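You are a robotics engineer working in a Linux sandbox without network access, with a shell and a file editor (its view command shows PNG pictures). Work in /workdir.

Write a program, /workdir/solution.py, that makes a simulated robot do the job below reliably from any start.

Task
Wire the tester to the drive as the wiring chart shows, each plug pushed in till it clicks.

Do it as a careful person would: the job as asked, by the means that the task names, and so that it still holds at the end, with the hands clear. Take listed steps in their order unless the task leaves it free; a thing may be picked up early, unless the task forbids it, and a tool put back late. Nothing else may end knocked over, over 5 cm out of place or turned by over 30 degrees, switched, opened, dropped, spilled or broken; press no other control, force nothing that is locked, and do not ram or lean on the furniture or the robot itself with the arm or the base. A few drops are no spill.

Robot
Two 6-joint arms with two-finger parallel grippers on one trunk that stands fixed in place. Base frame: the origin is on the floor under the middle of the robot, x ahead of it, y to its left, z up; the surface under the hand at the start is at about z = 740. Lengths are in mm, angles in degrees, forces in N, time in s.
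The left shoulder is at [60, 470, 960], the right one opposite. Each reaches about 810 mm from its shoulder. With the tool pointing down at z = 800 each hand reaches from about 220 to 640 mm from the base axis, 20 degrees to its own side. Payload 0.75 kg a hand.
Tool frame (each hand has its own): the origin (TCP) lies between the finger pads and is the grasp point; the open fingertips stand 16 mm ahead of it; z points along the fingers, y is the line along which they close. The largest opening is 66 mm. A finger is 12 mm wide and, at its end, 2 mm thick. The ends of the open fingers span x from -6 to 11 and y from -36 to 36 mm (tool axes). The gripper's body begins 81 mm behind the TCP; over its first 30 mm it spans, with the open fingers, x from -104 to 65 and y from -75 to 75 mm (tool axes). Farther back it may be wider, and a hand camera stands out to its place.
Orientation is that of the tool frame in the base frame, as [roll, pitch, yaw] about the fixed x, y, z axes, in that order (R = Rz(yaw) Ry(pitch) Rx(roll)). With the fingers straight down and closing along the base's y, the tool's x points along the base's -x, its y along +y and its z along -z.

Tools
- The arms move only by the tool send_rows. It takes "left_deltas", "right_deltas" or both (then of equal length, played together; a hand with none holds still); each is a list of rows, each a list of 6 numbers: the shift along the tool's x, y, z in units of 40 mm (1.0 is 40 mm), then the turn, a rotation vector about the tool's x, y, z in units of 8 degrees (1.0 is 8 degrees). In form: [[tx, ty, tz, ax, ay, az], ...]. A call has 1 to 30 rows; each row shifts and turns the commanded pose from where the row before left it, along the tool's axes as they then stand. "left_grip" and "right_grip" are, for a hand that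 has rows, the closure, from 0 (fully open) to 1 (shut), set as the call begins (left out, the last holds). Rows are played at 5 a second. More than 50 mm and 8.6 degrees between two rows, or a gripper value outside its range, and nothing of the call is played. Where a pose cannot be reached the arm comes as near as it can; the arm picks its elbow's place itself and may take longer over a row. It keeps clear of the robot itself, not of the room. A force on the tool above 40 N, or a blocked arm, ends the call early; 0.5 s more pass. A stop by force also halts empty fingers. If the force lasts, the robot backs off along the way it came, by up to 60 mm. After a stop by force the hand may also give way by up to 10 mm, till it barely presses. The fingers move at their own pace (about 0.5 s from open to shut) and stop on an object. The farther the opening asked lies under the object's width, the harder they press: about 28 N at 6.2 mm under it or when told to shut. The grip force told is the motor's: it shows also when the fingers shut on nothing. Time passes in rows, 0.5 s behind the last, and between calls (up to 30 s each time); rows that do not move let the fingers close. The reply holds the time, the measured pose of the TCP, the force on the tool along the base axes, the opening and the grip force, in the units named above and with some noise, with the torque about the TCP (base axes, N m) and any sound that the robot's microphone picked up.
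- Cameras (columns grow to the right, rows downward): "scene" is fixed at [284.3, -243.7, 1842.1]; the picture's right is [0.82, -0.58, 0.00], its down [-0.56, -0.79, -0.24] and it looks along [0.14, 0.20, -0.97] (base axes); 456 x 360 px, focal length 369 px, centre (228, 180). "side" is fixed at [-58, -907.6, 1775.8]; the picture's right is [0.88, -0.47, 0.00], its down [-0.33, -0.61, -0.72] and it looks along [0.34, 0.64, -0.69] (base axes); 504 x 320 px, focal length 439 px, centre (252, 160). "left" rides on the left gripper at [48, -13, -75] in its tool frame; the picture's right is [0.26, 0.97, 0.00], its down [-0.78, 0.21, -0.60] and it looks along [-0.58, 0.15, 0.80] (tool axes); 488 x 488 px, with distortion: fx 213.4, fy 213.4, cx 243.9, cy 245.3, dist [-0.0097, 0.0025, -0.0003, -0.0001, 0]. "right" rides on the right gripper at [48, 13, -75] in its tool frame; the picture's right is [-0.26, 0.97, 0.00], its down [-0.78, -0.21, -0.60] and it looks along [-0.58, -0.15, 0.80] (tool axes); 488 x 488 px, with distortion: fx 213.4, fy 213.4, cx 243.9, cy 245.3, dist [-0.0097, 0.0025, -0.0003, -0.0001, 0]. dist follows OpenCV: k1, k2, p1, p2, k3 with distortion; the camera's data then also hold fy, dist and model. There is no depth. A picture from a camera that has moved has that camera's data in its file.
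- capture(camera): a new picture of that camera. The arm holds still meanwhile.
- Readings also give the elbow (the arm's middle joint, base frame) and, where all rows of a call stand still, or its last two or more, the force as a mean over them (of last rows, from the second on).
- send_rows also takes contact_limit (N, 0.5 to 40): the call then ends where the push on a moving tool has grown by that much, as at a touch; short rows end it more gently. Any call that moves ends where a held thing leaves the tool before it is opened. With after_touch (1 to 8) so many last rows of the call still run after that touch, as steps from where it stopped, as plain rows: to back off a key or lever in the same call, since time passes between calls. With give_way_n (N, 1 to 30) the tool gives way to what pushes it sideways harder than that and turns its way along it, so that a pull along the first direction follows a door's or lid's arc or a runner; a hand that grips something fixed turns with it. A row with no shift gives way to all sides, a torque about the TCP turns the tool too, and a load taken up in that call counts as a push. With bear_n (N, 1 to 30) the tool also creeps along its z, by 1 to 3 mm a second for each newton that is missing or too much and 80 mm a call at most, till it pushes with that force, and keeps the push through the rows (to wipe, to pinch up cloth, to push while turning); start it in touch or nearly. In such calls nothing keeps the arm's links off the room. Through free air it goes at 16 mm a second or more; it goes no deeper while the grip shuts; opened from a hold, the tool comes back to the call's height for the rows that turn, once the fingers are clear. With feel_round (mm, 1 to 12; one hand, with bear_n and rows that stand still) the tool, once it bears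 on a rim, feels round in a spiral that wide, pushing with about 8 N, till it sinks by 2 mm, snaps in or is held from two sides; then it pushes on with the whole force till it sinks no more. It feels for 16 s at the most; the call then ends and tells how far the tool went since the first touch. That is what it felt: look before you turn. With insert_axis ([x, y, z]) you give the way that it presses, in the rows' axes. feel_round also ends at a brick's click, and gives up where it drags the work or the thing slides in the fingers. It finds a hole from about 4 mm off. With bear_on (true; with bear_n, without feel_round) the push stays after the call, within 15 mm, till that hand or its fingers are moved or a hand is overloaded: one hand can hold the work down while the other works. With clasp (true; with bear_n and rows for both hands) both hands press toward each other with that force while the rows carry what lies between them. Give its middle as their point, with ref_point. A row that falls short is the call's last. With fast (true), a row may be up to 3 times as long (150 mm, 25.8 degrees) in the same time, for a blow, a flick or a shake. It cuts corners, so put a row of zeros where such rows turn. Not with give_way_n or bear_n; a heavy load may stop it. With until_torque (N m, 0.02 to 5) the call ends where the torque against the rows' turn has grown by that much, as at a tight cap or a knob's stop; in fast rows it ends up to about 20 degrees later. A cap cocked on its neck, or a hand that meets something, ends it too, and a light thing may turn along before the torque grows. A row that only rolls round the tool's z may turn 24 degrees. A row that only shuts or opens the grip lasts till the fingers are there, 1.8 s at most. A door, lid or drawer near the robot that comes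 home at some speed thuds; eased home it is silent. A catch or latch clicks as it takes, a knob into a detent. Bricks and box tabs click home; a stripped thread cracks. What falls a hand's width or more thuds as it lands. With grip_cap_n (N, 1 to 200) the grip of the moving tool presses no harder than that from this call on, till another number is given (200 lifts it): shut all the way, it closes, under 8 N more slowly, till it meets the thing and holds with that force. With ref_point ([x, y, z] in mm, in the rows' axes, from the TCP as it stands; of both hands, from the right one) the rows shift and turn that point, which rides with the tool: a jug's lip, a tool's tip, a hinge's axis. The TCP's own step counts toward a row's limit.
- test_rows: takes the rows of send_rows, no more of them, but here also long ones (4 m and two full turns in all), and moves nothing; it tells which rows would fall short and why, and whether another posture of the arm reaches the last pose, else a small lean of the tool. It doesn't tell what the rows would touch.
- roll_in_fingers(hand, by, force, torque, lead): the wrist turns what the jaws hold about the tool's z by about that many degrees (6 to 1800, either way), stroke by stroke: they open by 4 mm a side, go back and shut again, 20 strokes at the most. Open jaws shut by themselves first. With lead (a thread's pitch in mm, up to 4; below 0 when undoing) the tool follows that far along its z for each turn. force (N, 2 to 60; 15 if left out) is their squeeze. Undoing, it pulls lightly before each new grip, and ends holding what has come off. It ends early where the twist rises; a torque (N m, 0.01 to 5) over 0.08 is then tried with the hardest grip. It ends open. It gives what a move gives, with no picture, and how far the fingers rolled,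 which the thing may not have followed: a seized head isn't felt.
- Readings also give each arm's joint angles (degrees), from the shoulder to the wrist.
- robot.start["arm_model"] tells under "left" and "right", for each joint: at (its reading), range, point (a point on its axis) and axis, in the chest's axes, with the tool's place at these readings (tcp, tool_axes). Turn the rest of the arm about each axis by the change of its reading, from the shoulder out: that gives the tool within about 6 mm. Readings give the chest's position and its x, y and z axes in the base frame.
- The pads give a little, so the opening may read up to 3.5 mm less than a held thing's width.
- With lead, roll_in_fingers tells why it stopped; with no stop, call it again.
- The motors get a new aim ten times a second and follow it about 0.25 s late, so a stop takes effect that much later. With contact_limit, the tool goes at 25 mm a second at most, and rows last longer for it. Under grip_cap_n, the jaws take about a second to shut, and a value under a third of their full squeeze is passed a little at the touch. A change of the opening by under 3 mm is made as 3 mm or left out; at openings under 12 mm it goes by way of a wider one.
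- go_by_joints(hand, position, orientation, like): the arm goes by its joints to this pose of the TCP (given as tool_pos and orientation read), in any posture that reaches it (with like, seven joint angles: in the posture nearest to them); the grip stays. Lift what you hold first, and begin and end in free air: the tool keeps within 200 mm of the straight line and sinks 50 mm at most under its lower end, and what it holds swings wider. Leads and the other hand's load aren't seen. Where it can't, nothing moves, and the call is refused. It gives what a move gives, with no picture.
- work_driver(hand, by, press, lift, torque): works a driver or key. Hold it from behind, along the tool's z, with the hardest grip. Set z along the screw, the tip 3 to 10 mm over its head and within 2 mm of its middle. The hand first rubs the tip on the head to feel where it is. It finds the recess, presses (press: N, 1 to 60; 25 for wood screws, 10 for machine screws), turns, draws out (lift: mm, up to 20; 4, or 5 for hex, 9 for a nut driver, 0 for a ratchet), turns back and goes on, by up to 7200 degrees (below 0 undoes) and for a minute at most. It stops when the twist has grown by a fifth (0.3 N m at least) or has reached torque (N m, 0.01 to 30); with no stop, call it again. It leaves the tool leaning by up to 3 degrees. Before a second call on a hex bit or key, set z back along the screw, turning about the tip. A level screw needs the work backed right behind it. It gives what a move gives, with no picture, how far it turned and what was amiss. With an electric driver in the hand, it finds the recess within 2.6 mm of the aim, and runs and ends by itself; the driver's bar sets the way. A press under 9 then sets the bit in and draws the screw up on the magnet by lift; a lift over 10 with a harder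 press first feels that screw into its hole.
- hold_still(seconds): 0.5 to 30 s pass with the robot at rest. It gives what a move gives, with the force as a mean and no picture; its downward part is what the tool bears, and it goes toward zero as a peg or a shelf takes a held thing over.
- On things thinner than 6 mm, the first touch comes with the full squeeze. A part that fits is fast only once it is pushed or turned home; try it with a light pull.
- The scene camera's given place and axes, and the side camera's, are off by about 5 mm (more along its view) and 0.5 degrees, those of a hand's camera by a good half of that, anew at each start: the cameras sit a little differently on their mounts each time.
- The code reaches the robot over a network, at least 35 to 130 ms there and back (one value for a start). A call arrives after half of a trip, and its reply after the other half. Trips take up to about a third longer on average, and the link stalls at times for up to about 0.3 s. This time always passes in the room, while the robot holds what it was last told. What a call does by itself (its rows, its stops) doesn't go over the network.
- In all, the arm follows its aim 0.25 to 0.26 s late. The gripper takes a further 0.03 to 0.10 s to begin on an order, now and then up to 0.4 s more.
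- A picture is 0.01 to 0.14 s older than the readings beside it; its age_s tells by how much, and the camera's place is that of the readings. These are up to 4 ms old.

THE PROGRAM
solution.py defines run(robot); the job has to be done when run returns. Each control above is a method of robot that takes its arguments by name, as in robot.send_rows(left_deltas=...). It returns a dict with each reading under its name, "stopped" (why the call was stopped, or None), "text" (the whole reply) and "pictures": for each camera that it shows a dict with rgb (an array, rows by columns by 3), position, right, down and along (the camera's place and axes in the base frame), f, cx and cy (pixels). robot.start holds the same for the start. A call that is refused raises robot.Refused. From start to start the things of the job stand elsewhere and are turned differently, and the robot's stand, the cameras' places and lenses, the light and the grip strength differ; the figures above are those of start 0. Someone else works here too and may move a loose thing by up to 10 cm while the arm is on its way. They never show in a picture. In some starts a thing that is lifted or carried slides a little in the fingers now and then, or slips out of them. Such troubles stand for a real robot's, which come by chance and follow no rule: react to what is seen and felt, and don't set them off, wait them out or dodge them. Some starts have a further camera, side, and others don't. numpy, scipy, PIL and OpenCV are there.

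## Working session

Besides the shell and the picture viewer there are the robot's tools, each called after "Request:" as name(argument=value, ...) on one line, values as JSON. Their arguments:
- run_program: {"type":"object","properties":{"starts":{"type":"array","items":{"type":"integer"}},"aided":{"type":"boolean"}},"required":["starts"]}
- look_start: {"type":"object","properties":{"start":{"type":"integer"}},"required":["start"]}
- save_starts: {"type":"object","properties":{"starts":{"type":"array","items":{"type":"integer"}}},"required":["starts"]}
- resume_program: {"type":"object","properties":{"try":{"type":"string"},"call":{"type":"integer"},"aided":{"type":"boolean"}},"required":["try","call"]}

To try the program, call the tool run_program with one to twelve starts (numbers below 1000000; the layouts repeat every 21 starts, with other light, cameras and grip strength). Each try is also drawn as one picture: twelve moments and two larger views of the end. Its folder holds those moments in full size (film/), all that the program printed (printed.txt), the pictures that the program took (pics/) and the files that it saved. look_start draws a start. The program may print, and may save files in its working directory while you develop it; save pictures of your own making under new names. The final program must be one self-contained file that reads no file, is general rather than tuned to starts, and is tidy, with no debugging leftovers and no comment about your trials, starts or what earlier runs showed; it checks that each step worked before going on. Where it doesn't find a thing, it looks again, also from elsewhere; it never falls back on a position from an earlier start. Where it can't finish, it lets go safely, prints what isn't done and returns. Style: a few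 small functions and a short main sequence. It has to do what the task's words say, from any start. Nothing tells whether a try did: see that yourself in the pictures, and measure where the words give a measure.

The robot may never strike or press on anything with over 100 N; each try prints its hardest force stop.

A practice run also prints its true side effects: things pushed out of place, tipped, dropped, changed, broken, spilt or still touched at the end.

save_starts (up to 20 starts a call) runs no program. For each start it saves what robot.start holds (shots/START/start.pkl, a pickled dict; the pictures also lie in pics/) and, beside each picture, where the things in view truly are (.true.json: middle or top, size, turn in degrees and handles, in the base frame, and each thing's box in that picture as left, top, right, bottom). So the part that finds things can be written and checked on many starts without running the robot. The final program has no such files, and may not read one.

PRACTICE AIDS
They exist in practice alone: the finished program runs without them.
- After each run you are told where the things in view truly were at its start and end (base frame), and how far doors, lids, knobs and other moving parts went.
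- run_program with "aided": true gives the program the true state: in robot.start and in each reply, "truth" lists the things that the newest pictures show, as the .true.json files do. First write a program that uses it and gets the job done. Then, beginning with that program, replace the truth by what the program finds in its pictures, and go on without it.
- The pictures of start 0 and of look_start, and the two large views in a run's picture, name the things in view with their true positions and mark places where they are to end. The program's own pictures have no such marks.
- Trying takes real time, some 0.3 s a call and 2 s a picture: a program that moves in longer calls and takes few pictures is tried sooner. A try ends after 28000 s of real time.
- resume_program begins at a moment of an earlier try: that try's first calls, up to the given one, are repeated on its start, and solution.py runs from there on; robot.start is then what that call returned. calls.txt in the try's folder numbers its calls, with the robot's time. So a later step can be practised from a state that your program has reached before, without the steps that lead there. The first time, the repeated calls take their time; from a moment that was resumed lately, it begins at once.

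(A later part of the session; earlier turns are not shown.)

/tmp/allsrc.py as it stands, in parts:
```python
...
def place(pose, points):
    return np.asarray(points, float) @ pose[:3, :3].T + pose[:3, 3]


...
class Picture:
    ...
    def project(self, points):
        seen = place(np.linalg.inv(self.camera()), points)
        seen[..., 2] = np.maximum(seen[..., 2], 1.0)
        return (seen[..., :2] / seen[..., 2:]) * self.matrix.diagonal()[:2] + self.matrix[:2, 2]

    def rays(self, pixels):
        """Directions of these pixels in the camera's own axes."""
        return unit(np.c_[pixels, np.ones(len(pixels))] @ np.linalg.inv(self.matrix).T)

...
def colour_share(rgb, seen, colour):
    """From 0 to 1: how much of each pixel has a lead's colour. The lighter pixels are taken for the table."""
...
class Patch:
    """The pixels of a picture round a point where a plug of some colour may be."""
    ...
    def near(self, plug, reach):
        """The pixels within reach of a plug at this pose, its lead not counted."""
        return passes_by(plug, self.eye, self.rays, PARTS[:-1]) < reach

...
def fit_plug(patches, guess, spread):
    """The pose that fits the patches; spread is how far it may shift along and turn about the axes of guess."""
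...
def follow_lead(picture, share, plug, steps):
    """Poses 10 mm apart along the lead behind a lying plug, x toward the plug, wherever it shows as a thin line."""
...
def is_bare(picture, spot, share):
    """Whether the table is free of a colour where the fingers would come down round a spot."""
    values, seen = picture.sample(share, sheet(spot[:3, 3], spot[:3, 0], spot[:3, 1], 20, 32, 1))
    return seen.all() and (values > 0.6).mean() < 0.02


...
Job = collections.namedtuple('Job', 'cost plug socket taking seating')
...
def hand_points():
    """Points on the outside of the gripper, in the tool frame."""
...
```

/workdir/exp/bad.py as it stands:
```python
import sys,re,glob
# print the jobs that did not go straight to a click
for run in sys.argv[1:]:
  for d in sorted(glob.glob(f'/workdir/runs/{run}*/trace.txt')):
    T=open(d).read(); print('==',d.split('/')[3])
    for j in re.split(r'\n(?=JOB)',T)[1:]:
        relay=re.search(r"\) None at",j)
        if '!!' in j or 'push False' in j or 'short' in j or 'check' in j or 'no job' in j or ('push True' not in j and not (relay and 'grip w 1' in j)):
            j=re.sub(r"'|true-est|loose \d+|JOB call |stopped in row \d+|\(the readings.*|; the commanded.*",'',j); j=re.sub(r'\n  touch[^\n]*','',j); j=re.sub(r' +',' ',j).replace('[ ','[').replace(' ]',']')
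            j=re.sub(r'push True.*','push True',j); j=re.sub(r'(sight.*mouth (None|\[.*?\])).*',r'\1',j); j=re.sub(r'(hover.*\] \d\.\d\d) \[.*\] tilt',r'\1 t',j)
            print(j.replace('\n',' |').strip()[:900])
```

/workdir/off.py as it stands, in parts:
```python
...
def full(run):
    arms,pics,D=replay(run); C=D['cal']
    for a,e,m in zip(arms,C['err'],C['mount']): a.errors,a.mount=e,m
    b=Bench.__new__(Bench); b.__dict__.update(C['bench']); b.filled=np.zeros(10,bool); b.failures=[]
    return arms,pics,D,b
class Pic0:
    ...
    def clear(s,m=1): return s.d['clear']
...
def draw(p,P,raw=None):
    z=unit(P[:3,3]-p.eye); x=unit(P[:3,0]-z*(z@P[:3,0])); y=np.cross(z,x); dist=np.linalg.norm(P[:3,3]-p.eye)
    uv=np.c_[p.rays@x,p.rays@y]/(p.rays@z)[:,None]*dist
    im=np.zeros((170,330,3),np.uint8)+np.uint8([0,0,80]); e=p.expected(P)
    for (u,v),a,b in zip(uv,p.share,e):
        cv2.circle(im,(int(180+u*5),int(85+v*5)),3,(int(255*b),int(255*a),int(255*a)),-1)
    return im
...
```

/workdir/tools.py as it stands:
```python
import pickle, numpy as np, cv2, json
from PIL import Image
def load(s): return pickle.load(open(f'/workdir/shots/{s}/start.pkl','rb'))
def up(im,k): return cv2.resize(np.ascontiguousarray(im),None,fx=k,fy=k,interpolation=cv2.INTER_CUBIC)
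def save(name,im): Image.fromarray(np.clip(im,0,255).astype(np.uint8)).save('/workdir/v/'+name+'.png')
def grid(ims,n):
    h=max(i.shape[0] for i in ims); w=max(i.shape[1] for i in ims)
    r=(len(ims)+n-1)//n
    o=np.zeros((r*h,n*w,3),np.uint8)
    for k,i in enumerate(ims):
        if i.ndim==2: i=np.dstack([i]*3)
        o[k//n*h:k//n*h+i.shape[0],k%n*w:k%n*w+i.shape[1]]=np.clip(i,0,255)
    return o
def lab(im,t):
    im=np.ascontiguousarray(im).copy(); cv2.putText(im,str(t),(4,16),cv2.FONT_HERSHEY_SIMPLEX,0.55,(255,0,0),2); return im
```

```bash
cd /workdir && python3 exp/bad.py 023_start61 | cut -c1-420 | head -16; grep -n "green s8" -A12 runs/023_start61/trace.txt | cut -c1-200 | head -16; grep -c "check 8" runs/023_start61/trace.txt; grep "check" runs/023_start61/trace.txt | head -3
```

```text
== 023_start61
191 yellow s9 cost 1.0 (right, 13, 0) (right, 13, 0) at [389.9 -302.4 750.1] [-89.9 -0.]  | hover [0.4 -0.1 0.] h7.4 [-89.1 -0.] 0.80 t 90 | hover [1. -0.5 -1.6] h5.8 [-88.4 1.8] 0.95 t 90 | short [2.3 1.4 4.4] | short [1.1 1.2 3.4] | grip w 8.2 27.4 hold [-2.4 13.9 13.] y-2.4 err [2.2 3.1 2.9]
489 yellow s9 cost 3.0 (right, 6, 12) (right, 6, 12) at [395.7 -310.3 750.1] [-99.3 -0.]  | hover [-0.4 -0.8 0.] h7.4 [-99.3 -0.] 0.81 t 90 | hover [0.3 -1.4 -1.6] h5.8 [-99.2 -0.1] 0.80 t 90 | short [6.4 5.7 6.7] | short [3.7 -0.3 3.7] | grip w 13.2 27.2 hold [-1.9 13.6 6.] y-1.5 err [1.4 1.9 2.2] | check 8 filled True there True [-6.8 -2.6 -1.] [0.98]
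534 black s2 cost 4.5 (left, 13, 24) (left, 13, 0) at [236.6 314.9 750.1] [86.1 -0.]  | hover [3.8 0.2 0.] h7.4 [78. -0.] 0.85 t 90 | hover [-0.2 1.7 -0.9] h6.5 [85.4 -0.1] 0.79 t 90 | grip w 13.5 32.1 hold [0.4 14.8 12.9] y-0.1 err [0.2 0.3 0.6] | sight hold [0.4 -0.3 -0.5] y0.7 0.79 mouth [-0. -0.1 -0.4] | push True | check 8 filled True there True [-7.2 -3.1 -1.2] [0.98]
584 yellow s9 cost 2.1 (right, 13, 0) (right, 13, 0) at [405.5 -388.4 750.1] [-70.1 -0.]  | hover [0.7 -1.4 0.] h7.4 [-70.1 -0.] 0.99 t 91 | hover [1.2 -1.7 -1.] h6.4 [-70.3 -0.6] 0.99 t 91 | grip w 13.5 32.1 hold [-0.5 9.9 12.8] y-0.1 err [0. 0.3 -0.7] | sight hold [0.9 -0.2 -0.6] y0.6 0.98 mouth [-0. -0.1 -0.] | push True | check 8 filled True there True [-8.4 0.4 -0.3] [0.96]
636 black s5 cost 25.0 None None at [181.5 -282. 750.1] [-95.2 -0.]  | follow [181.3 -281.2 750.1] 0.77 True 23 | lead 0 inf None None | check 8 filled True there True [-8.8 0.6 -0.1] [0.96]
663 black s5 cost 25.0 None None at [182.9 -282.3 750.1] [-95.5 -0.]  | follow [180.7 -281.1 750.1] 0.69 True 23 | lead 0 inf None None | check 8 filled True there True [-8.3 0.6 -0.4] [0.96]
690 black s5 cost 25.0 None None at [182.1 -278.4 750.1] [-96.2 -0.]  | follow [180.6 -281.4 750.1] 0.76 True 23 | lead 0 inf None None | check 8 filled True there True [-8.6 0.5 -0.3] [0.96]
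715 black s5 cost 0.0 None None at [182.5 -283.2 750.1] [-95.3 -0.]  | follow [181.3 -281.3 750.1] 0.77 True 24 | lead 0 inf None None | check 8 filled True there True [-8.7 0.3 -0.3] [0.96]
742 black s5 cost 14.3 (right, 0, -36) None at [201.7 -79.1 750.1] [-88.3 -0.]  | hover [5.1 -1.7 0.] h7.4 [-83.9 -0.] 0.56 t 90 | check 8 filled True there True [-8.5 0.5 -0.4] [0.96]
772 black s5 cost 25.0 None None at [181.1 -280.9 750.1] [-97.2 -0.]  | follow [180.8 -281.7 750.1] 0.72 True 24 | lead 0 inf None None | check 8 filled True there True [-8.6 0.3 -0.3] [0.96]
799 black s5 cost 25.0 None None at [182.3 -284.1 750.1] [-97.5 -0.]  | follow [181.2 -281.5 750.1] 0.78 True 23 | lead 0 inf None None | check 8 filled True there True [-8.8 0.6 -0.1] [0.96]
824 black s5 cost 25.0 None None at [182. -281.5 750.1] [-96.5 -0.]  | follow [181.2 -281.2 750.1] 0.77 True 23 | lead 0 inf None None | check 8 filled True there True [-8.5 0.5 -0.3] [0.96]
851 black s5 cost 0.0 None None at [180.7 -281.2 750.1] [-94.1 -0.]  | follow [181.1 -281.5 750.1] 0.75 True 23 | lead 0 inf None None | check 8 filled True there True [-8.5 0.7 -0.2] [0.96]
878 black s5 cost 25.0 None None at [181.9 -282.3 750.1] [-96.7 -0.]  | follow [181. -281.3 750.1] 0.75 True 24 | lead 0 inf None None | check 8 filled True there True [-8.4 0.7 -0.3] [0.96]
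905 black s5 cost 25.0 None None at [181.3 -280.4 750.1] [-97. -0.]  | follow [181.2 -281.5 750.1] 0.77 True 23 | lead 0 inf None None | check 8 filled True there True [-8.7 0.6 -0.2] [0.96]
9:JOB call 148 green s8 cost 3.1 ('right', 13, 12) ('right', 13, 0) at [ 449.4 -419.9  750.1] [-82.9  -0. ] loose 9
10-  hover [ 0.6 -0.8  0. ] h7.4 [-82.7  -0. ] 0.99 true-est [-3.4  0.2 -2.1] tilt 90
11-  hover [ 1.3 -1.2 -1.2] h6.2 [-82.8  -0.2] 0.99 true-est [-4.1  0.5 -0.8] tilt 90
12-  grip w 13.5 32.2 hold [-0.7 12.6 12.8] y-1.4 err [1.2 0.9 0.3]
13-  sight hold [ 0.8  0.1 -0.5] y0.7 0.95 mouth [ 0.  0. -0.] true-est [-2.6  0.9 -1.1] tilt 90
14-  touch [-3.4  0.8  0.6] [-1.5 -0.5  0. ] [ 0.7  0.4 -0.5]
15-   push True 4:2.4 6:4.1 8:5.4 10:6.2 12:6.6 14:10.8 [10.8  0.2  0.1] [-20.1  -1.   -0.2]
16-JOB call 191 yellow s9 cost 1.0 ('right', 13, 0) ('right', 13, 0) at [ 389.9 -302.4  750.1] [-89.9  -0. ] loose 8
17-  hover [ 0.4 -0.1  0. ] h7.4 [-89.1  -0. ] 0.80 true-est [-4.3 -1.  -2.1] tilt 90
18-  hover [ 1.  -0.5 -1.6] h5.8 [-88.4   1.8] 0.95 true-est [-4.9 -0.7 -0.3] tilt 90
19-  short [2.3 1.4 4.4]
20-  short [1.1 1.2 3.4]
21-  grip w 8.2 27.4 hold [-2.4 13.9 13. ] y-2.4 err [2.2 3.1 2.9]
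27
  check 8 filled True there True [-6.8 -2.6 -1. ] [0.98]
  check 8 filled True there True [-7.2 -3.1 -1.2] [0.98]
  check 8 filled True there True [-8.4  0.4 -0.3] [0.96]
```

```bash
cd /workdir && python3 exp/bad.py 023_start58 | cut -c1-330 | head -14; grep "^JOB" runs/023_start58/trace.txt | tail -16 | cut -c1-110 | sed "s/'//g"
```

```text
== 023_start58
104 green s1 cost 3.9 (left, 13, -24) (left, 13, 0) at [460.6 150.3 747.2] [91.5 -0.]  | hover [-1. 0.2 0.] h7.4 [91.9 -0.] 0.99 t 90 | hover [-0.7 0.4 -0.6] h6.8 [92.1 0.1] 0.98 t 90 | grip w 13.4 29.3 hold [0.1 15.7 13.] y-0.0 err [-0.6 -0.2 1.2]
549 green s1 cost 2.1 (left, 20, 0) (left, 20, 0) at [346. 90. 747.2] [64.4 -0.]  | hover [-0.7 0.7 0.] h7.4 [64.4 -0.] 0.99 t 90 | hover [-1.1 0.6 0.8] h8.2 [62.9 4.2] 0.50 t 90
579 green s1 cost 1.9 (left, 13, 12) (left, 13, 0) at [345.1 90. 747.2] [65.6 -0.]  | hover [-0.1 0.9 0.] h7.4 [65.5 -0.] 0.98 t 90 | hover [-0.2 0.7 0.6] h8.0 [63.4 6.] 0.47 t 90
611 black s5 cost 25.0 None None at [179.9 -240.2 747.2] [-121.3 -0.]  | follow [179.6 -238.7 747.2] 0.72 True 24 | lead 35 6.673448873881164 (right, -12) [247.6 -137.7 742.3] | drawn True 3.8
648 black s5 cost 3.5 (right, 13, -12) (right, 13, 0) at [276.2 -180.5 747.2] [-142.6 -0.]  | hover [7.1 -2.8 0.] h7.4 [-130.3 -0.] 0.71 t 89 | hover [4.6 -0.6 -1.] h6.4 [-134.9 0.] 0.70 t 89 | grip w 13.4 28.9 hold [1.2 12.6 12.9] y-0.6 err [-0.4 -1.2 0.3] | sight hold [-1.5 0.5 -0.] y0.1 0.89 mouth [-0. 0.2 -0.1] | push False 
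713 green s1 cost 2.4 (left, 13, 0) (left, 13, 0) at [345.6 93.8 747.2] [69.8 -0.]  | hover [-0.8 0.3 0.] h7.4 [69.5 -0.] 0.99 t 90 | hover [-1.1 0.2 0.5] h7.9 [67.3 5.3] 0.47 t 90
743 green s1 cost 0.0 None None at [345.1 92.7 747.2] [70.1 -0.]  | follow [342.3 96.3 747.2] 0.61 False 4 | lead 0 inf None None
770 green s1 cost 2.1 (left, 13, 12) (left, 13, 0) at [345.5 92.1 747.2] [70. -0.]  | hover [-0.8 1.7 0.] h7.4 [69.8 -0.] 0.99 t 90 | hover [-1. 1.5 0.3] h7.7 [70.8 -2.3] 0.32 t 90
802 green s1 cost 3.2 (left, 28, 12) (left, 28, 0) at [345.2 91.4 747.2] [70.4 -0.]  | hover [-0.3 2.9 0.] h7.4 [69.8 -0.] 0.99 t 90 | hover [-0. 3. -0.6] h6.8 [67.7 5.4] 0.30 t 90
834 green s1 cost 4.2 (left, 6, 0) (left, 6, 0) at [345.7 93.5 747.2] [69.6 -0.]  | hover [-0.8 0.6 0.] h7.4 [69.5 -0.] 0.99 t 90 | hover [-2.6 -0. 2.9] h10.3 [69.1 3.7] 0.45 t 90
864 green s1 cost 0.0 None None at [345.3 92.9 747.2] [70.2 -0.]  | follow [342.3 96.5 747.2] 0.60 False 5 | lead 0 inf None None
891 green s1 cost 3.1 (left, 13, 12) (left, 13, 0) at [345.3 92. 747.2] [70.3 -0.]  | hover [-0.6 2.2 0.] h7.4 [69.9 -0.] 0.98 t 90 | hover [-0.4 2.4 -0.4] h7.0 [70.9 -2.5] 0.32 t 90
923 green s1 cost 2.6 (left, 13, 12) (left, 13, 0) at [345. 91.6 747.2] [70.3 -0.]  | hover [-0.4 2.4 0.] h7.4 [69.6 -0.] 0.99 t 90 | hover [-0.4 2.4 -0.1] h7.3 [70.7 -2.2] 0.31 t 90
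JOB call 923 green s1 cost 2.6 (left, 13, 12) (left, 13, 0) at [345.   91.6 747.2] [70.3 -0. ] loose 1
JOB call 955 green s1 cost 2.1 (left, 13, 12) (left, 13, 0) at [345.7  93.4 747.2] [69.9 -0. ] loose 1
JOB call 985 green s1 cost 0.0 None None at [345.1  93.  747.2] [70. -0.] loose 1
JOB call 1012 green s1 cost 2.2 (left, 20, 12) (left, 20, 0) at [345.3  91.9 747.2] [70.1 -0. ] loose 1
JOB call 1044 green s1 cost 2.4 (left, 6, 0) (left, 6, 0) at [345.2  91.5 747.2] [70.3 -0. ] loose 1
JOB call 1076 green s1 cost 2.8 (left, 13, 0) (left, 13, 0) at [345.7  93.6 747.2] [69.6 -0. ] loose 1
JOB call 1106 green s1 cost 0.0 None None at [345.2  92.7 747.2] [70.1 -0. ] loose 1
JOB call 1133 green s1 cost 2.2 (left, 13, 12) (left, 13, 0) at [345.4  91.8 747.2] [70. -0.] loose 1
JOB call 1165 green s1 cost 2.2 (left, 13, 12) (left, 13, 0) at [344.8  91.4 747.2] [70.3 -0. ] loose 1
JOB call 1197 green s1 cost 2.5 (left, 20, 0) (left, 20, 0) at [345.4  93.4 747.2] [69.4 -0. ] loose 1
JOB call 1227 green s1 cost 0.0 None None at [345.1  92.9 747.2] [70.4 -0. ] loose 1
JOB call 1254 green s1 cost 2.7 (left, 13, 12) (left, 13, 0) at [345.5  92.1 747.2] [70.1 -0. ] loose 1
JOB call 1286 green s1 cost 2.0 (left, 13, 12) (left, 13, 0) at [345.1  91.4 747.2] [70.3 -0. ] loose 1
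JOB call 1318 green s1 cost 2.5 (left, 6, 0) (left, 6, 0) at [345.6  93.5 747.2] [69.5 -0. ] loose 1
JOB call 1348 green s1 cost 0.0 None None at [345.2  93.  747.2] [70.2 -0. ] loose 1
JOB call 1375 green s1 cost 3.3 (left, 20, 0) (left, 20, 0) at [345.6  92.  747.2] [70.1 -0. ] loose 1
```

```bash
cd /workdir && export OMP_NUM_THREADS=1 && rm -f v/a.png && cat > /tmp/a.py <<'EOF'
from off import *
arms,pics,D,b=full('023_start61'); b.stuck={}
last=None
for n,(name,k,r) in enumerate(D['log']):
    for t in r.get('truth') or []:
        if name=='capture' and t['name']=='green plug' and t['centre'][1]<-200 and n>140:
            s=(t['centre'],t['tilt'])
            if s!=last: print(n+1,*s,end=' | ')
            last=s
print()
for n in range(160,176):
    name,k,r=D['log'][n]
    if name!='capture': print(n+1,len(k.get('right_deltas',[])),r['right_tool_pos'],r['right_ft_force'],r['right_grip_width'],[l for l in r['text'].split('\n') if 'heard' in l])
N=D['notes']; ims=[]
for i,n in enumerate(N):
    if n[1]=='lead':
        job=[m for m in N[:i] if m[1]=='job'][-1]; J=Job(*job[2]); p=[p for p in pics if job[0]<=p.call<n[0]][-1]
        shares=[colour_share(p.rgb,p.clear()>0,c) for c in b.colours]
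        patch=Patch(p,J.plug[:3,3],b.colours[2]); plug=fit_plug([patch],J.plug,[4,4,0,0,0,8])
        spots=follow_lead(p,shares.pop(2),plug,26); print(''.join('.x'[not is_bare(p,s,np.max(shares,0))] for s in spots),spots[5][:3,3],spots[-1][:3,3])
        im=p.rgb.copy()
        for s in spots: cv2.circle(im,tuple(p.project(s[:3,3]).astype(int).tolist()),2,(0,255,0) if is_bare(p,s,np.max(shares,0)) else (255,0,0),-1)
        ims.append(im); break
arms,pics,D,b=full('023_start58'); print(b.colours)
for n in [n for n in D['notes'] if n[1]=='hover' and 549<n[0]<579]:
    p=[p for p in pics if p.call<n[0]][-1]; ims.append(p.rgb); pa=Patch(p,n[2][:3,3],b.colours[1])
    px=p.project(pa.eye+100*pa.rays[pa.near(n[2],-1)]).round().astype(int); c=p.rgb[px[:,1],px[:,0]]; print(np.median(c,0),np.median(p.rgb[p.clear()>0],0))
    ims[-1]=ims[-1].copy(); ims[-1][-170:,:330]=draw(pa,n[2])
cv2.imwrite('v/a.png',grid(ims,3)[...,::-1])
EOF
./py /tmp/a.py | cut -c1-600
```

```text
143 [447.0, -424.0, 748.0] 90 | 159 [436.0, -305.0, 785.0] 90 | 177 [477.0, -312.0, 785.0] 90 | 213 [477.0, -312.0, 783.0] 94 | 512 [471.0, -315.0, 786.0] 88 | 564 [471.0, -315.0, 785.0] 90 | 595 [471.0, -314.0, 782.0] 95 | 614 [471.0, -310.0, 779.0] 102 | 
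161 3 [449.4, -313.6, 797.8] [-7.6, -2.0, 1.3] 13.5 []
162 3 [455.0, -313.3, 798.2] [-5.9, -0.7, 2.7] 13.5 []
163 3 [456.9, -314.5, 797.6] [-7.6, -2.1, 1.7] 13.5 []
164 3 [459.3, -313.6, 797.5] [-9.6, -3.2, 3.5] 13.5 []
165 4 [460.9, -313.7, 797.4] [-9.8, -1.4, 2.3] 13.5 []
166 4 [462.6, -313.4, 797.2] [-14.0, -2.4, 1.8] 13.5 []
167 4 [463.8, -313.4, 797.0] [-17.2, -2.1, 3.2] 13.5 []
168 4 [464.7, -313.3, 797.2] [-22.0, -3.6, 2.9] 13.5 []
169 4 [465.1, -313.3, 797.1] [-18.8, -0.8, 3.5] 13.5 []
170 4 [469.2, -313.6, 797.4] [-19.5, -0.3, -0.8] 13.5 ['heard: snap']
171 5 [469.2, -313.7, 797.5] [-1.3, -0.3, 0.7] 13.5 []
172 4 [470.1, -313.8, 797.8] [-0.9, -0.3, 0.1] 23.8 []
173 8 [464.6, -313.4, 881.0] [-0.3, -0.5, -5.7] 23.8 []
174 3 [434.2, -313.9, 950.6] [0.3, 0.0, -4.6] 23.8 []
175 8 [295.6, -419.8, 999.5] [6.1, 1.7, 1.3] 66.0 []
176 0 [295.3, -419.9, 999.3] [4.8, 1.9, 1.6] 66.0 []
...................xxxx [ 198.58 -180.72  745.18] [200.46 -11.47 745.18]
[[0.95 0.68 0.4 ]
 [0.41 0.75 0.54]
 [0.37 0.37 0.4 ]
 [0.94 0.86 0.41]
 [0.67 0.48 0.83]]
[ 60. 137.  85.] [166. 160. 168.]
[71. 85. 47.] [167. 156. 165.]
```

View /workdir/v/a.png

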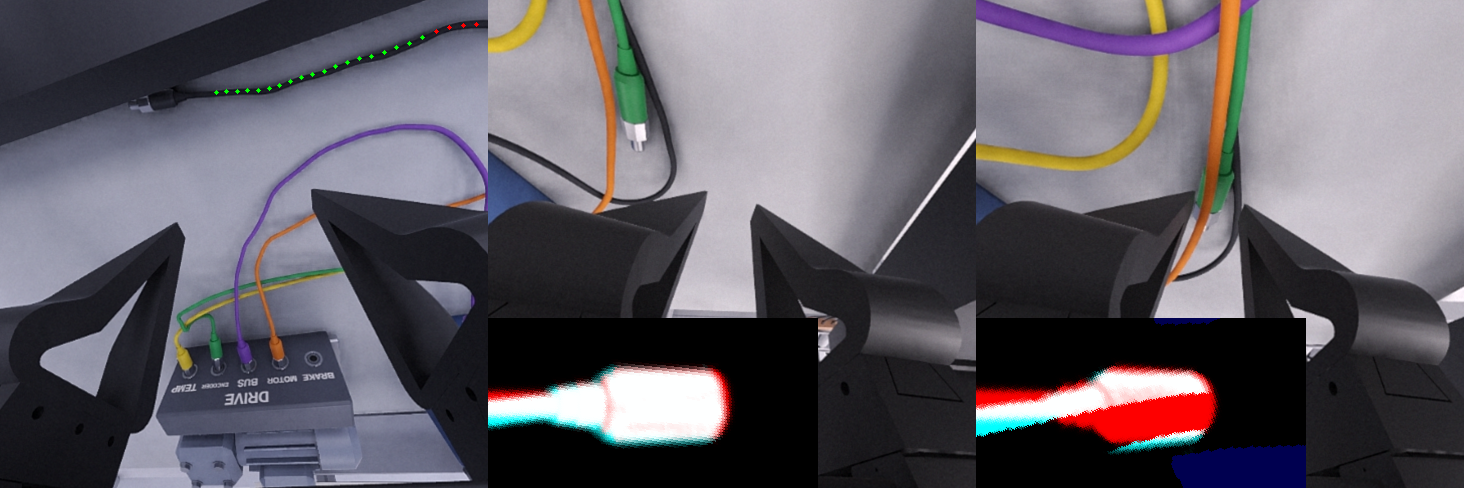

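```bash
cd /workdir && rm -f v/a.png && ls runs/023_start61/film | head -20 && python3 - <<'EOF'
import cv2,numpy as np,glob
fs=sorted(glob.glob('/workdir/shots/19/pics/*.png')); print(fs)
ims=[cv2.resize(cv2.imread(f),None,fx=1.6,fy=1.6,interpolation=cv2.INTER_CUBIC) for f in ['/workdir/shots/19/pics/000_scene.png','/workdir/start0/pics/000_side.png']]
h=max(i.shape[0] for i in ims)
cv2.imwrite('/workdir/v/a.png',np.hstack([np.pad(i,((0,h-i.shape[0]),(0,0),(0,0))) for i in ims]))
EOF
grep -l "test_rows" exp/*.py
```

```text
00_0s.png
01_40s.png
02_107s.png
03_206s.png
04_348s.png
05_510s.png
06_806s.png
07_1101s.png
08_1359s.png
09_1590s.png
10_1964s.png
11_2277s.png
['/workdir/shots/19/pics/000_left.png', '/workdir/shots/19/pics/000_right.png', '/workdir/shots/19/pics/000_scene.png', '/workdir/shots/19/pics/000_side.png']
exp/e20.py
```

View /workdir/v/a.png

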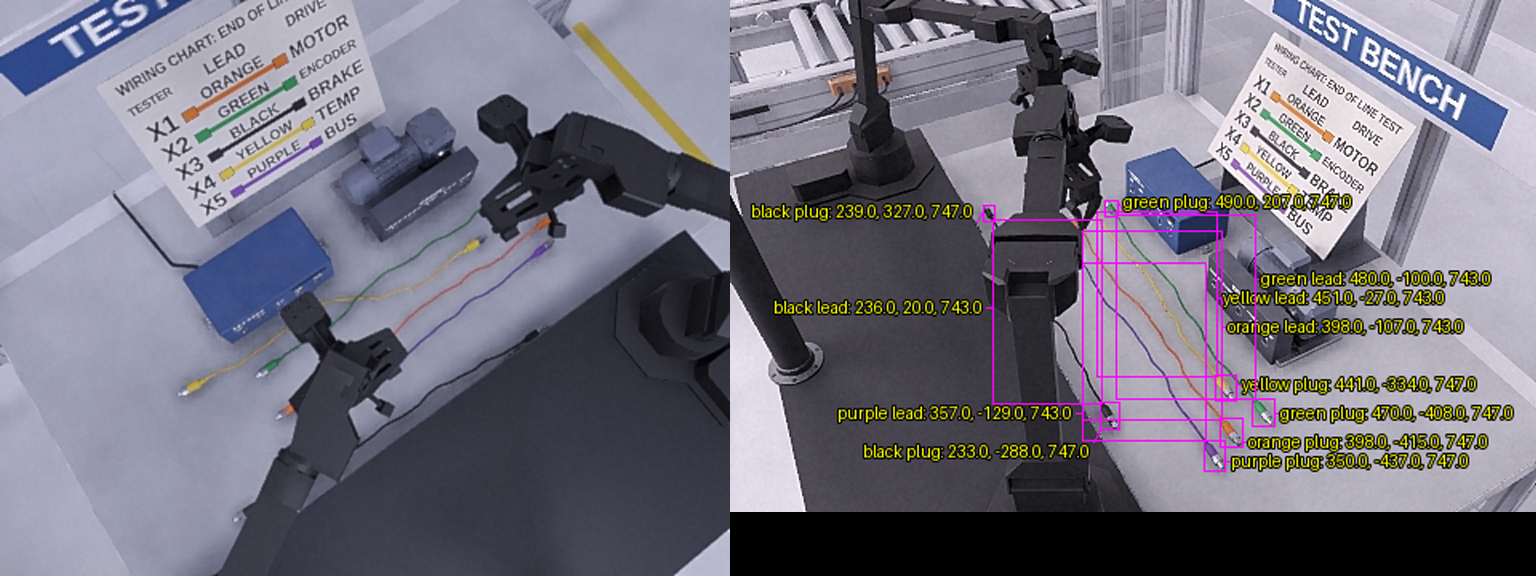

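```bash
cd /workdir && cat exp/e20.py | head -40; for d in runs/0*; do if [ -f $d/printed.txt ] && grep -q -i "short\|itself" $d/printed.txt; then echo $d; fi; done | head
```

```text
import pickle
def run(robot):
    arms=[Arm(robot,'left'),Arm(robot,'right')]
    for a in arms: park(a); a.grip(24)
    rng=np.random.default_rng(0); out=[]
    for n in range(120):
        a=arms[n%2]
        y=a.sign*rng.uniform(100,560); yaw=a.sign*rng.uniform(70,110)
        tilt=rng.choice([0,6,13,20]); roll=a.sign*rng.choice([0,12,24,30,36,40,45])
        P=frame((330,y,747.4),turn(yaw*UP)); Gp=grip_pose(P,tilt,roll,LYING)
        Gp=frame((185-place(Gp,hand_points())[:,0].min(),0,0))@Gp
        poses=line(a.pose(),raised(frame((60,0,0))@Gp,100),2000,50)+[frame((-1.5*k,0,0))@Gp for k in range(23)]
        last=a.pose(); rows=[]
        for p in poses:
            c=np.linalg.inv(last)@p; last=p; rows.append(np.r_[c[:3,3]/40,rotvec(c[:3,:3])/8].tolist())
        try: r=robot.test_rows(**{a.side+'_deltas':rows}); t=r['text']
        except robot.Refused as e: t='REF '+str(e)
        out.append(dict(side=a.side,poses=poses,text=t,par=(y,yaw,tilt,roll)))
    pickle.dump(out,open('plate.pkl','wb'))
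runs/019_start1
```

```bash
cd /workdir && export OMP_NUM_THREADS=1 && ls runs/*/plate.pkl && cat > /tmp/a.py <<'EOF'
from off import *
import re
O=pickle.load(open(glob.glob('runs/*/plate.pkl')[0],'rb'))
print(O[0]['text'][:700])
R={}
for o in O:
    n0=len(o['poses'])-23
    m=[int(x) for x in re.findall(r'rows? (\d+)',o['text'])]
    k=min(m) if m else None
    y,yaw,tilt,roll=o['par']
    if k is None: R.setdefault(abs(roll),[]).append('ok'); continue
    P=o['poses'][min(k-1,len(o['poses'])-1)]; H=place(P,hand_points()); i=H[:,0].argmin()
    R.setdefault(abs(roll),[]).append('y%.0f:%.0f@%.0f/t%.0f'%(abs(y),H[i,0],H[i,2]-740,H[H[:,2]<800,0].min()) if k>n0 else 'early')
for r in sorted(R): print(r,*sorted(R[r])[:12])
EOF
./py /tmp/a.py | cut -c1-700
```

```text
runs/019_start1/plate.pkl
runs/020_start16/plate.pkl
left hand would fall short: row 20, 21, 22, 23, 24, 25 (row 20: the arm would meet the robot's body; short by 10.0 mm and 0.0 degrees; no clear posture reaches the last pose from here)
0 y101:151@76/t163 y106:164@119/t207 y138:166@94/t208 y163:166@94/t207 y191:167@94/t210 y218:160@112/t204 y273:160@112/t204 y277:165@94/t208 y298:149@124/t197 y302:146@137/t192 y370:161@112/t205 y379:160@98/t197
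12 early early early early early early y105:168@109/t194 y107:157@97/t174 y113:153@100/t190 y119:159@96/t207 y143:147@155/t185 y163:227@102/t241
24 early early y149:211@81/t222 y184:112@122/t189 y201:167@108/t188 y236:163@100/t187 y242:121@122/t189 y250:166@121/t181 y251:164@108/t193 y257:165@112/t192 y262:143@88/t157 y265:164@102/t188
36 early early early early early early early early early early early y165:182@15/t182
48 early early early early early early y139:184@18/t184 y144:151@84/t158 y185:183@18/t183 y204:169@68/t180 y226:184@18/t184 y227:179@18/t179
```

```bash
cd /workdir && python3 exp/bad.py 023_start{44,46,47,55,56,59,62} | sed 's/ | hover [^|]*//; s/ t [0-9]* / /; s/-0\.\]/]/g' | cut -c1-520
```

```text
== 023_start44
104 orange s6 cost 4.2 (right, 13, 24) (right, 13, 0) at [529. -278.8 747.4] [-77. ] | hover [-1. -0.9 0.3] h7.7 [-77. ] 0.99 | grip w 13.5 28.1 hold [-1.1 15.2 12.8] y-1.5 err [0.8 1.5 1.2] | sight hold [0.5 0.1 0.2] y0.2 0.97 mouth [-0. -0.4 0.1] | push False 4:-0.7 6:-0.5 8:-0.5 [-0.5 0.6 -2.] [-14.4 -4. 3.2] | sight hold [0. 0.1 0.1] y0.2 0.97 mouth [-0. -0.4 0.1] | push True
296 green s8 cost 3.9 (right, 13, 24) (right, 13, 0) at [511.2 -320. 747.4] [-87.4 ] | hover [-0.7 -1.4 -0.4] h7.0 [-88.2 -0.8] 0.99 | grip w 13.5 28.7 hold [0.3 15.7 13.2] y-1.1 err [0.4 0.1 1.7]
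== 023_start46
187 green s1 cost 3.9 (left, 13, -24) (left, 13, -12) at [466.7 114.6 749.3] [76. ] | hover [-0.9 1.3 -1.5] h5.9 [76.1 -0.6] 0.98 | grip w 13.4 33.2 hold [-0. 14.8 13.1] y2.0 err [1.5 -0.6 1.2] | sight hold [0.7 0.1 0.2] y-0.7 0.94 mouth [0. 0.2 -0.4] | push False 4:-1.0 6:-0.9 8:-0.9 [-0.9 -3.1 -1.4] [-19.6 11.6 3.] | sight hold [0.1 0. -0.3] y-0.8 0.93 mouth [0. 0.3 -0.3] | push False 4:-0.7 6:-0.5 8:-0.1 [-0.1 0.3 -3.6] [-19.2 11.8 2.] | sight hold [0. -0.2 -0.7] y-0.8 0.94 mouth [0. 0.3 -0.4] | push True
260 orange s0 cost 1.4 (left, 13, 0) (left, 13, -12) at [346.2 72.9 749.3] [84.7 ] | hover [-0.8 0.7 -1.5] h5.9 [84.8 -0.8] 0.98 | grip w 13.4 33.1 hold [-1.1 10.3 13.1] y-0.3 err [-0.4 -1. -0.4] | sight hold [0.7 -0. -0.2] y-0.7 0.94 mouth [0. 0.2 -0.2] | push False 4:-0.8 6:1.9 8:2.4 [2.4 -0.4 -2.] [-9.8 -0.6 -0.2] | sight hold [-0.1 -0.2 -0.7] y-0.7 0.95 mouth [0. 0.5 -0.3] | push True
452 purple s4 cost 4.3 (right, 36, -12) (right, 36, 0) at [334.8 157.5 749.3] [89.5 ] | hover [-1.7 1.4 -0.5] h6.9 [90. -0.3] 0.99 | grip w 13.4 33.5 hold [1.2 16.8 36.4] y1.8 err [1.4 0.3 1.8] | check 9 filled True there True [-2.6 -0. 0.] [0.99]
589 black s5 cost 12.8 (right, 0, -36) None at [208.2 -410. 749.3] [-98.6 ] | hover [2.1 -0.6 ] h7.4 [-99.1 ] 0.75 | grip w 13.0 33.1 hold [0. 14.3 ] y2.4 err [-1.7 0.2 1.5] | check 9 filled True there True [-2.5 -0.1 0.] [0.99]
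== 023_start47
190 yellow s9 cost 0.8 (right, 13, 0) (right, 13, 0) at [423.2 -334.3 746.9] [-79.9 ] | hover [0.2 -1. -0.4] h7.0 [-86.6 -2.2] 0.72 | grip w 13.7 29.6 hold [1. 13. 13.] y-2.6 err [2.5 -0.2 2.8] | sight hold [-7.9 0.9 -0.4] y-0.9 0.96 mouth [-0. 0. 0.1] | push False 4:5.4 6:5.5 8:5.6 10:5.7 12:5.7 14:5.7 16:5.8 18:6.0 20:7.7 22:9.1 24:13.6 [13.6 -0.1 3.4] [-34.4 -1.6 1.5] | sight hold [8.2 -1.6 0.1] y-1.0 0.96 mouth [-0. 0.2 -0.1] | !! call 237 (right hand): the force on the tool passed its limit at 40 N  | push Fal
== 023_start55
270 yellow s3 cost 1.2 (left, 20, 0) (left, 20, -12) at [431.4 258.1 752.5] [84.2 ] | hover [-0.2 0.7 -1.] h6.4 [84.9 -0.9] 0.99 | grip w 13.6 32.5 hold [0.1 12.1 19.8] y1.4 err [1.4 -0.2 0.7] | sight hold [1.8 -0.8 -1.] y1.2 0.96 mouth [-0. 0.2 -0.1] | push False 4:-0.3 6:-0.3 8:-0.1 [-0.1 -1.9 -0.9] [-8.1 -2.6 4.8] | sight hold [0.2 -0.3 -0.9] y1.3 0.96 mouth [-0. 0.1 -0.1] | push True
328 purple s4 cost 1.5 (right, 20, 0) (right, 20, 0) at [300. 74.7 752.5] [95.6 ] | hover [-1.4 1.4 -2.] h5.4 [95.7 0.1] 0.98 | grip w 13.8 33.0 hold [-0.5 11.4 19.9] y1.8 err [1.7 -0.3 -0.1] | sight hold [-1.8 0.4 -0.2] y-0.3 0.96 mouth [0. -0.1 0.2] | push False 4:2.3 6:2.4 8:2.4 [2.4 1. -0.3] [-19. -11.1 2.3] | sight hold [-0. -0.2 -0.7] y-0.1 0.96 mouth [0. -0.1 ] | push False 4:1.9 6:1.9 8:2.0 [2. 1.1 -0.4] [-18.1 -9.7 2.2] | sight hold [0.2 -0.2 -0.7] y-0.1 0.96 mouth [0. -0.1 0.2] | push True
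396 orange s0 cost 2.2 (left, 6, 0) (left, 6, -12) at [404.4 66.5 752.5] [109.9 ] | hover [-3.4 3.9 5.6] h13.0 [105.9 16.5] 0.99 | grip w 13.6 33.2 hold [-0. 9.9 5.7] y-0.3 err [-0.3 -0.1 -0.1] | sight hold [1.8 -0.3 -0.7] y1.2 0.96 mouth [-0. 0.3 -0.3] | push False 4:-0.4 6:-0.1 8:-0.1 [-0.1 -1.6 -2.] [-20.4 9.3 4.3] | sight hold [-0. 0. ] y1.4 0.96 mouth [-0. 0.2 -0.1] | push False 4:-0.4 6:-0.4 8:-0.4 [-0.4 -2. -0.6] [-16.6 6.5 3.5] | sight hold [0. 0. 0.] y1.5 0.96 mouth [-0. 0.4 -0.3] | push False 4:-0.3 6:-0.
722 black s5 cost 6.7 (right, 13, -24) (right, 13, 0) at [215.3 -446.7 752.5] [-91.9 ] | hover [2.3 -2.2 -0.5] h6.9 [-92.3 ] 0.89 | grip w 13.3 33.0 hold [0. 15.2 13.1] y-1.6 err [1.8 0.1 0.2] | sight hold [-1.1 0.6 -0.3] y0.6 0.88 mouth [-0. 0.2 -0.1] | push False 4:-1.4 6:-1.4 8:-1.3 [-1.3 0.9 -2.] [-13.6 -1.1 5.6] | sight hold [-0.1 0.2 -0.3] y0.5 0.89 mouth [-0. 0.3 -0.5] | push True |
== 023_start56
188 yellow s3 cost 5.0 (left, 13, -12) (left, 13, -24) at [499.5 127.4 751.] [81.3 ] | hover [-0.6 0.7 -0.5] h6.9 [81. 1.] 0.98 | grip w 13.3 32.7 hold [1.6 13.2 12.9] y2.9 err [2.7 1.1 1.6] | sight hold [0.1 0.2 -0.3] y-0.7 0.94 mouth [-0. 0.6 -0.2] | push False 4:-2.0 6:-2.0 8:-1.9 [-1.9 -3.4 -2.6] [-7.9 -2.1 3.6] | sight hold [-0. 0.1 -0.2] y-0.7 0.94 mouth [-0. 0.8 -0.1] | push True
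512 black s2 cost 2.4 (left, 20, 12) (left, 20, -12) at [252.7 263.4 751.] [104.9 ] | hover [-0.7 1.5 -1.4] h6.0 [104.8 -0.1] 0.85 | grip w 13.3 32.8 hold [0.1 12.2 20.3] y-0.7 err [-1. 0.3 -1.] | sight hold [1.2 -0.3 -0.6] y-0.5 0.87 mouth [-0. 0.4 0.1] | push False 4:-1.5 6:-1.3 8:-1.2 [-1.2 -2.8 -2.3] [-22.7 12.2 3.7] | sight hold [-0. -0.1 -0.8] y-0.5 0.86 mouth [-0. 0.5 -0.1] | push True |
== 023_start59
156 green s8 cost 3.0 (right, 6, 12) (right, 6, 0) at [491.5 -388.6 754.] [-88.8 ] | hover [-1.4 -5.7 -1.8] h5.6 [-89.5 -1.] 0.96 | short [1.2 -0.4 3.2] | grip w 16.8 32.6 hold [0.2 13. 6.3] y1.3 err [-1.6 0. 1.3]
244 orange s0 cost 2.2 (left, 6, 0) (left, 6, -12) at [398.4 43.9 754.] [100.2 ] | hover [-0.5 5.7 -2.4] h5.0 [100.2 -2.9] 0.88 | short [0.6 -4.8 5.6] | short [2.7 1.7 3.2] | grip w 13.5 33.2 hold [-1. 8.6 5.6] y3.0 err [3.1 -0.2 -1.6] | sight hold [-5.4 0.8 0.1] y-2.1 0.94 mouth [-0. 0.5 0.7] | push True
304 green s8 cost 2.2 (right, 20, 12) (right, 20, 0) at [464.6 -286.7 754.] [-78.9 ] | hover [-1.5 -2.2 -1.9] h5.5 [-80.4 -0.9] 0.98 | short [0.6 1.2 3.2] | grip w 16.2 32.8 hold [0.3 13.6 19.9] y1.9 err [-1.9 -0.6 -0.2]
496 yellow s3 cost 2.5 (left, 28, 0) (left, 28, -12) at [347.8 192.6 754.] [92.1 ] | hover [0.6 2.2 -3.] h4.4 [92.3 -1.2] 0.98 | grip w 13.5 33.1 hold [-2.1 12.8 27.9] y0.0 err [0.1 -2. -0.7] | sight hold [-0.7 0.7 -0.6] y-1.9 0.96 mouth [-0. 0.6 0.1] | push False 4:1.0 6:1.1 8:1.0 [1. -2.9 -1.7] [-19.5 13.8 3.9] | sight hold [0.1 0.2 0.4] y-2.0 0.97 mouth [-0. 0.4 0.4] | push False 4:2.9 6:4.0 8:6.4 10:6.9 12:7.2 14:7.7 16:8.2 18:8.7 20:9.1 22:9.5 24:11.9 [11.9 2.4 0.4] [-29.4 15.4 0.4] | !! call 537 (left hand): 
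566 yellow s3 cost 5.1 (left, 28, -12) (left, 28, -12) at [513.4 -21.5 788.7] [-3.9 -2.2] | hover [-0.2 0.5 ] h42.1 [-2.8 -3.6] 0.98 | grip w 13.5 32.2 hold [0.3 11.6 27.8] y-2.0 err [0.9 1.8 -0.9] | !! call 575 heard: pop | sight hold [-0.4 1.1 1.1] y-1.8 0.96 mouth [-0. 0.6 0.3] | push False 4:1.1 6:1.1 8:1.4 [1.4 -1.5 -1.2] [-12.1 2.2 5.7] | sight hold [-0.3 0.5 0.8] y-1.9 0.97 mouth [-0. 0.4 0.3] | push True
633 green s8 cost 2.5 (right, 20, 12) (right, 20, 0) at [464.2 -285.7 754.] [-78.2 ] | hover [-1.2 -3.8 -1.7] h5.7 [-80. -1.7] 0.97 | short [-0.5 1.5 3.] | grip w 17.2 33.3 hold [-0.2 15.3 20.] y1.0 err [-1.4 0.6 1.4]
== 023_start62
284 yellow s3 cost 1.5 (left, 20, 0) (left, 20, -12) at [399.8 135.8 748.1] [85.6 ] | hover [-0.8 -0.1 0.7] h8.1 [85.7 -0.1] 0.98 | grip w 13.5 30.2 hold [0.5 10.2 20.] y-0.0 err [0.1 0.9 -1.] | sight hold [-0.6 0.4 -0.2] y-0.9 0.96 mouth [-0. 0.2 ] | push False 4:-1.1 6:-1.1 8:-1.1 [-1.1 -1.6 -0.7] [-21.2 15.7 3.1] | sight hold [-0. 0.1 -0.1] y-0.9 0.96 mouth [-0. 0.4 0.1] | push True
519 black s5 cost 16.6 (right, 0, -36) None at [189.5 -398.8 748.1] [-97.1 ] | hover [3.6 0.2 -0.3] h7.1 [-92. ] 0.61 | short [1. -0.2 40.5] | grip w 0.0 23.8 hold [-0.4 18.4 -0.4] y-4.8 err [6.4 0.1 0.8]
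557 black s5 cost 25.0 None None at [186.6 -397.1 748.1] [-99.4 ]  | follow [183.3 -395.7 748.1] 0.49 True 23 | lead 11 13.395042019416017 (right, -24) [217.2 -197.3 743.2] | drawn True 3.4
```

```bash
cd /workdir && export OMP_NUM_THREADS=1 && cat > /tmp/a.py <<'EOF'
from off import *
import os
for d in sorted(glob.glob('runs/023_*')):
    D=pickle.load(open(d+'/log.pkl','rb')); C={}
    for n in D['notes']:
        if n[1]=='check' and n[3]: C.setdefault(n[2],[]).append([n[5][0],n[6][0],n[7][0]])
    A=np.array([c for k,v in C.items() for c in v if not(d.endswith('61') and k==8)])
    print(d[-2:],*['%.1f'%np.median(np.array(C[k])[:,0])+('~%.1f'%np.ptp(np.array(C[k])[:,0]) if len(C[k])>1 else '') for k in sorted(C)],'| min match %.2f fill %.2f'%tuple(A[:,1:].min(0)))
    if d.endswith('59'):
        for n in range(534,541): print('   ',n+1,[l[:90] for l in D['log'][n][2]['text'].split('\n') if l.startswith(('heard','stop'))],D['log'][n][2].get('left_tool_pos'))
EOF
./py /tmp/a.py | cut -c1-200
```

```text
44 -0.9~0.3 -0.6~0.4 0.2 -0.1~0.3 0.3~0.4 -1.1~0.2 -1.4~0.5 -0.7~0.1 -0.4~0.2 -0.5~0.4 | min match 0.85 fill 0.69
46 -1.0~0.3 -1.0~0.3 -0.3~0.3 -0.8~0.4 -0.4~0.3 -0.8 -1.1~0.3 -1.1~0.3 -1.6~0.3 -2.5~0.2 | min match 0.92 fill 0.82
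47 -1.1 -1.1 -0.5 -0.8 -0.6 -0.2 -0.4 0.0 -1.5 -0.2 | min match 0.90 fill 0.82
49 -1.3 -1.3 -1.1 -1.0 -0.7 -0.8 -1.4 -1.3 -0.9 -1.4 | min match 0.92 fill 0.79
54 -1.1 -1.0 -0.9 -0.8 -0.7 -0.9 -1.2 -1.4 -1.4 -1.3 | min match 0.93 fill 0.81
55 -1.1~0.3 -1.3~0.2 -0.7~0.3 -1.3~0.4 -1.0~0.5 -0.4 -0.8~0.3 -0.7~0.4 -0.7~0.3 -0.8~0.1 | min match 0.88 fill 0.72
56 -0.4 -0.8 -0.2 -1.1 -1.0 -0.7 -1.0 -0.7 -1.1 -1.4 | min match 0.93 fill 0.82
57 -1.0 -1.1 -0.7 -1.3 -1.1 -0.0 -0.8 -0.5 -0.6 -0.8 | min match 0.85 fill 0.72
58 -1.0~0.7 -0.8~0.8 -1.5~0.7 -1.6~0.8 -0.6~0.6 -1.0~0.4 -0.7~0.6 -0.7~0.6 -0.8~0.5 | min match 0.85 fill 0.69
59 0.0~0.8 -0.7~0.7 -0.3~0.7 -0.7~0.3 -1.0~0.2 1.2~0.7 0.4 -0.1~0.6 -0.8~0.2 -0.2~0.1 | min match 0.88 fill 0.78
    535 [] [507.0, -28.6, 801.6]
    536 ['heard: snap'] [507.5, -29.7, 801.7]
    537 ['stopped in row 6 (left hand): the held thing left the tool; the commanded pose is now the '] [483.7, -28.3, 802.9]
    538 [] [463.2, -39.5, 800.0]
    539 [] [463.8, -39.2, 800.2]
    540 [] [452.8, -32.6, 875.2]
    541 [] [422.6, -33.2, 946.1]
61 -1.1~0.8 -1.8~1.1 -1.0~0.5 -1.4~0.8 -1.3~0.7 -1.1~0.7 -0.8~0.6 -8.5~7.4 -0.9~0.5 | min match 0.83 fill 0.69
62 -0.8~0.2 -1.1~0.1 -0.6~0.2 -1.2~0.2 -1.3~0.4 -0.4 -0.8~0.2 -0.6~0.2 -0.8~0.3 -0.7~0.3 | min match 0.91 fill 0.79
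```

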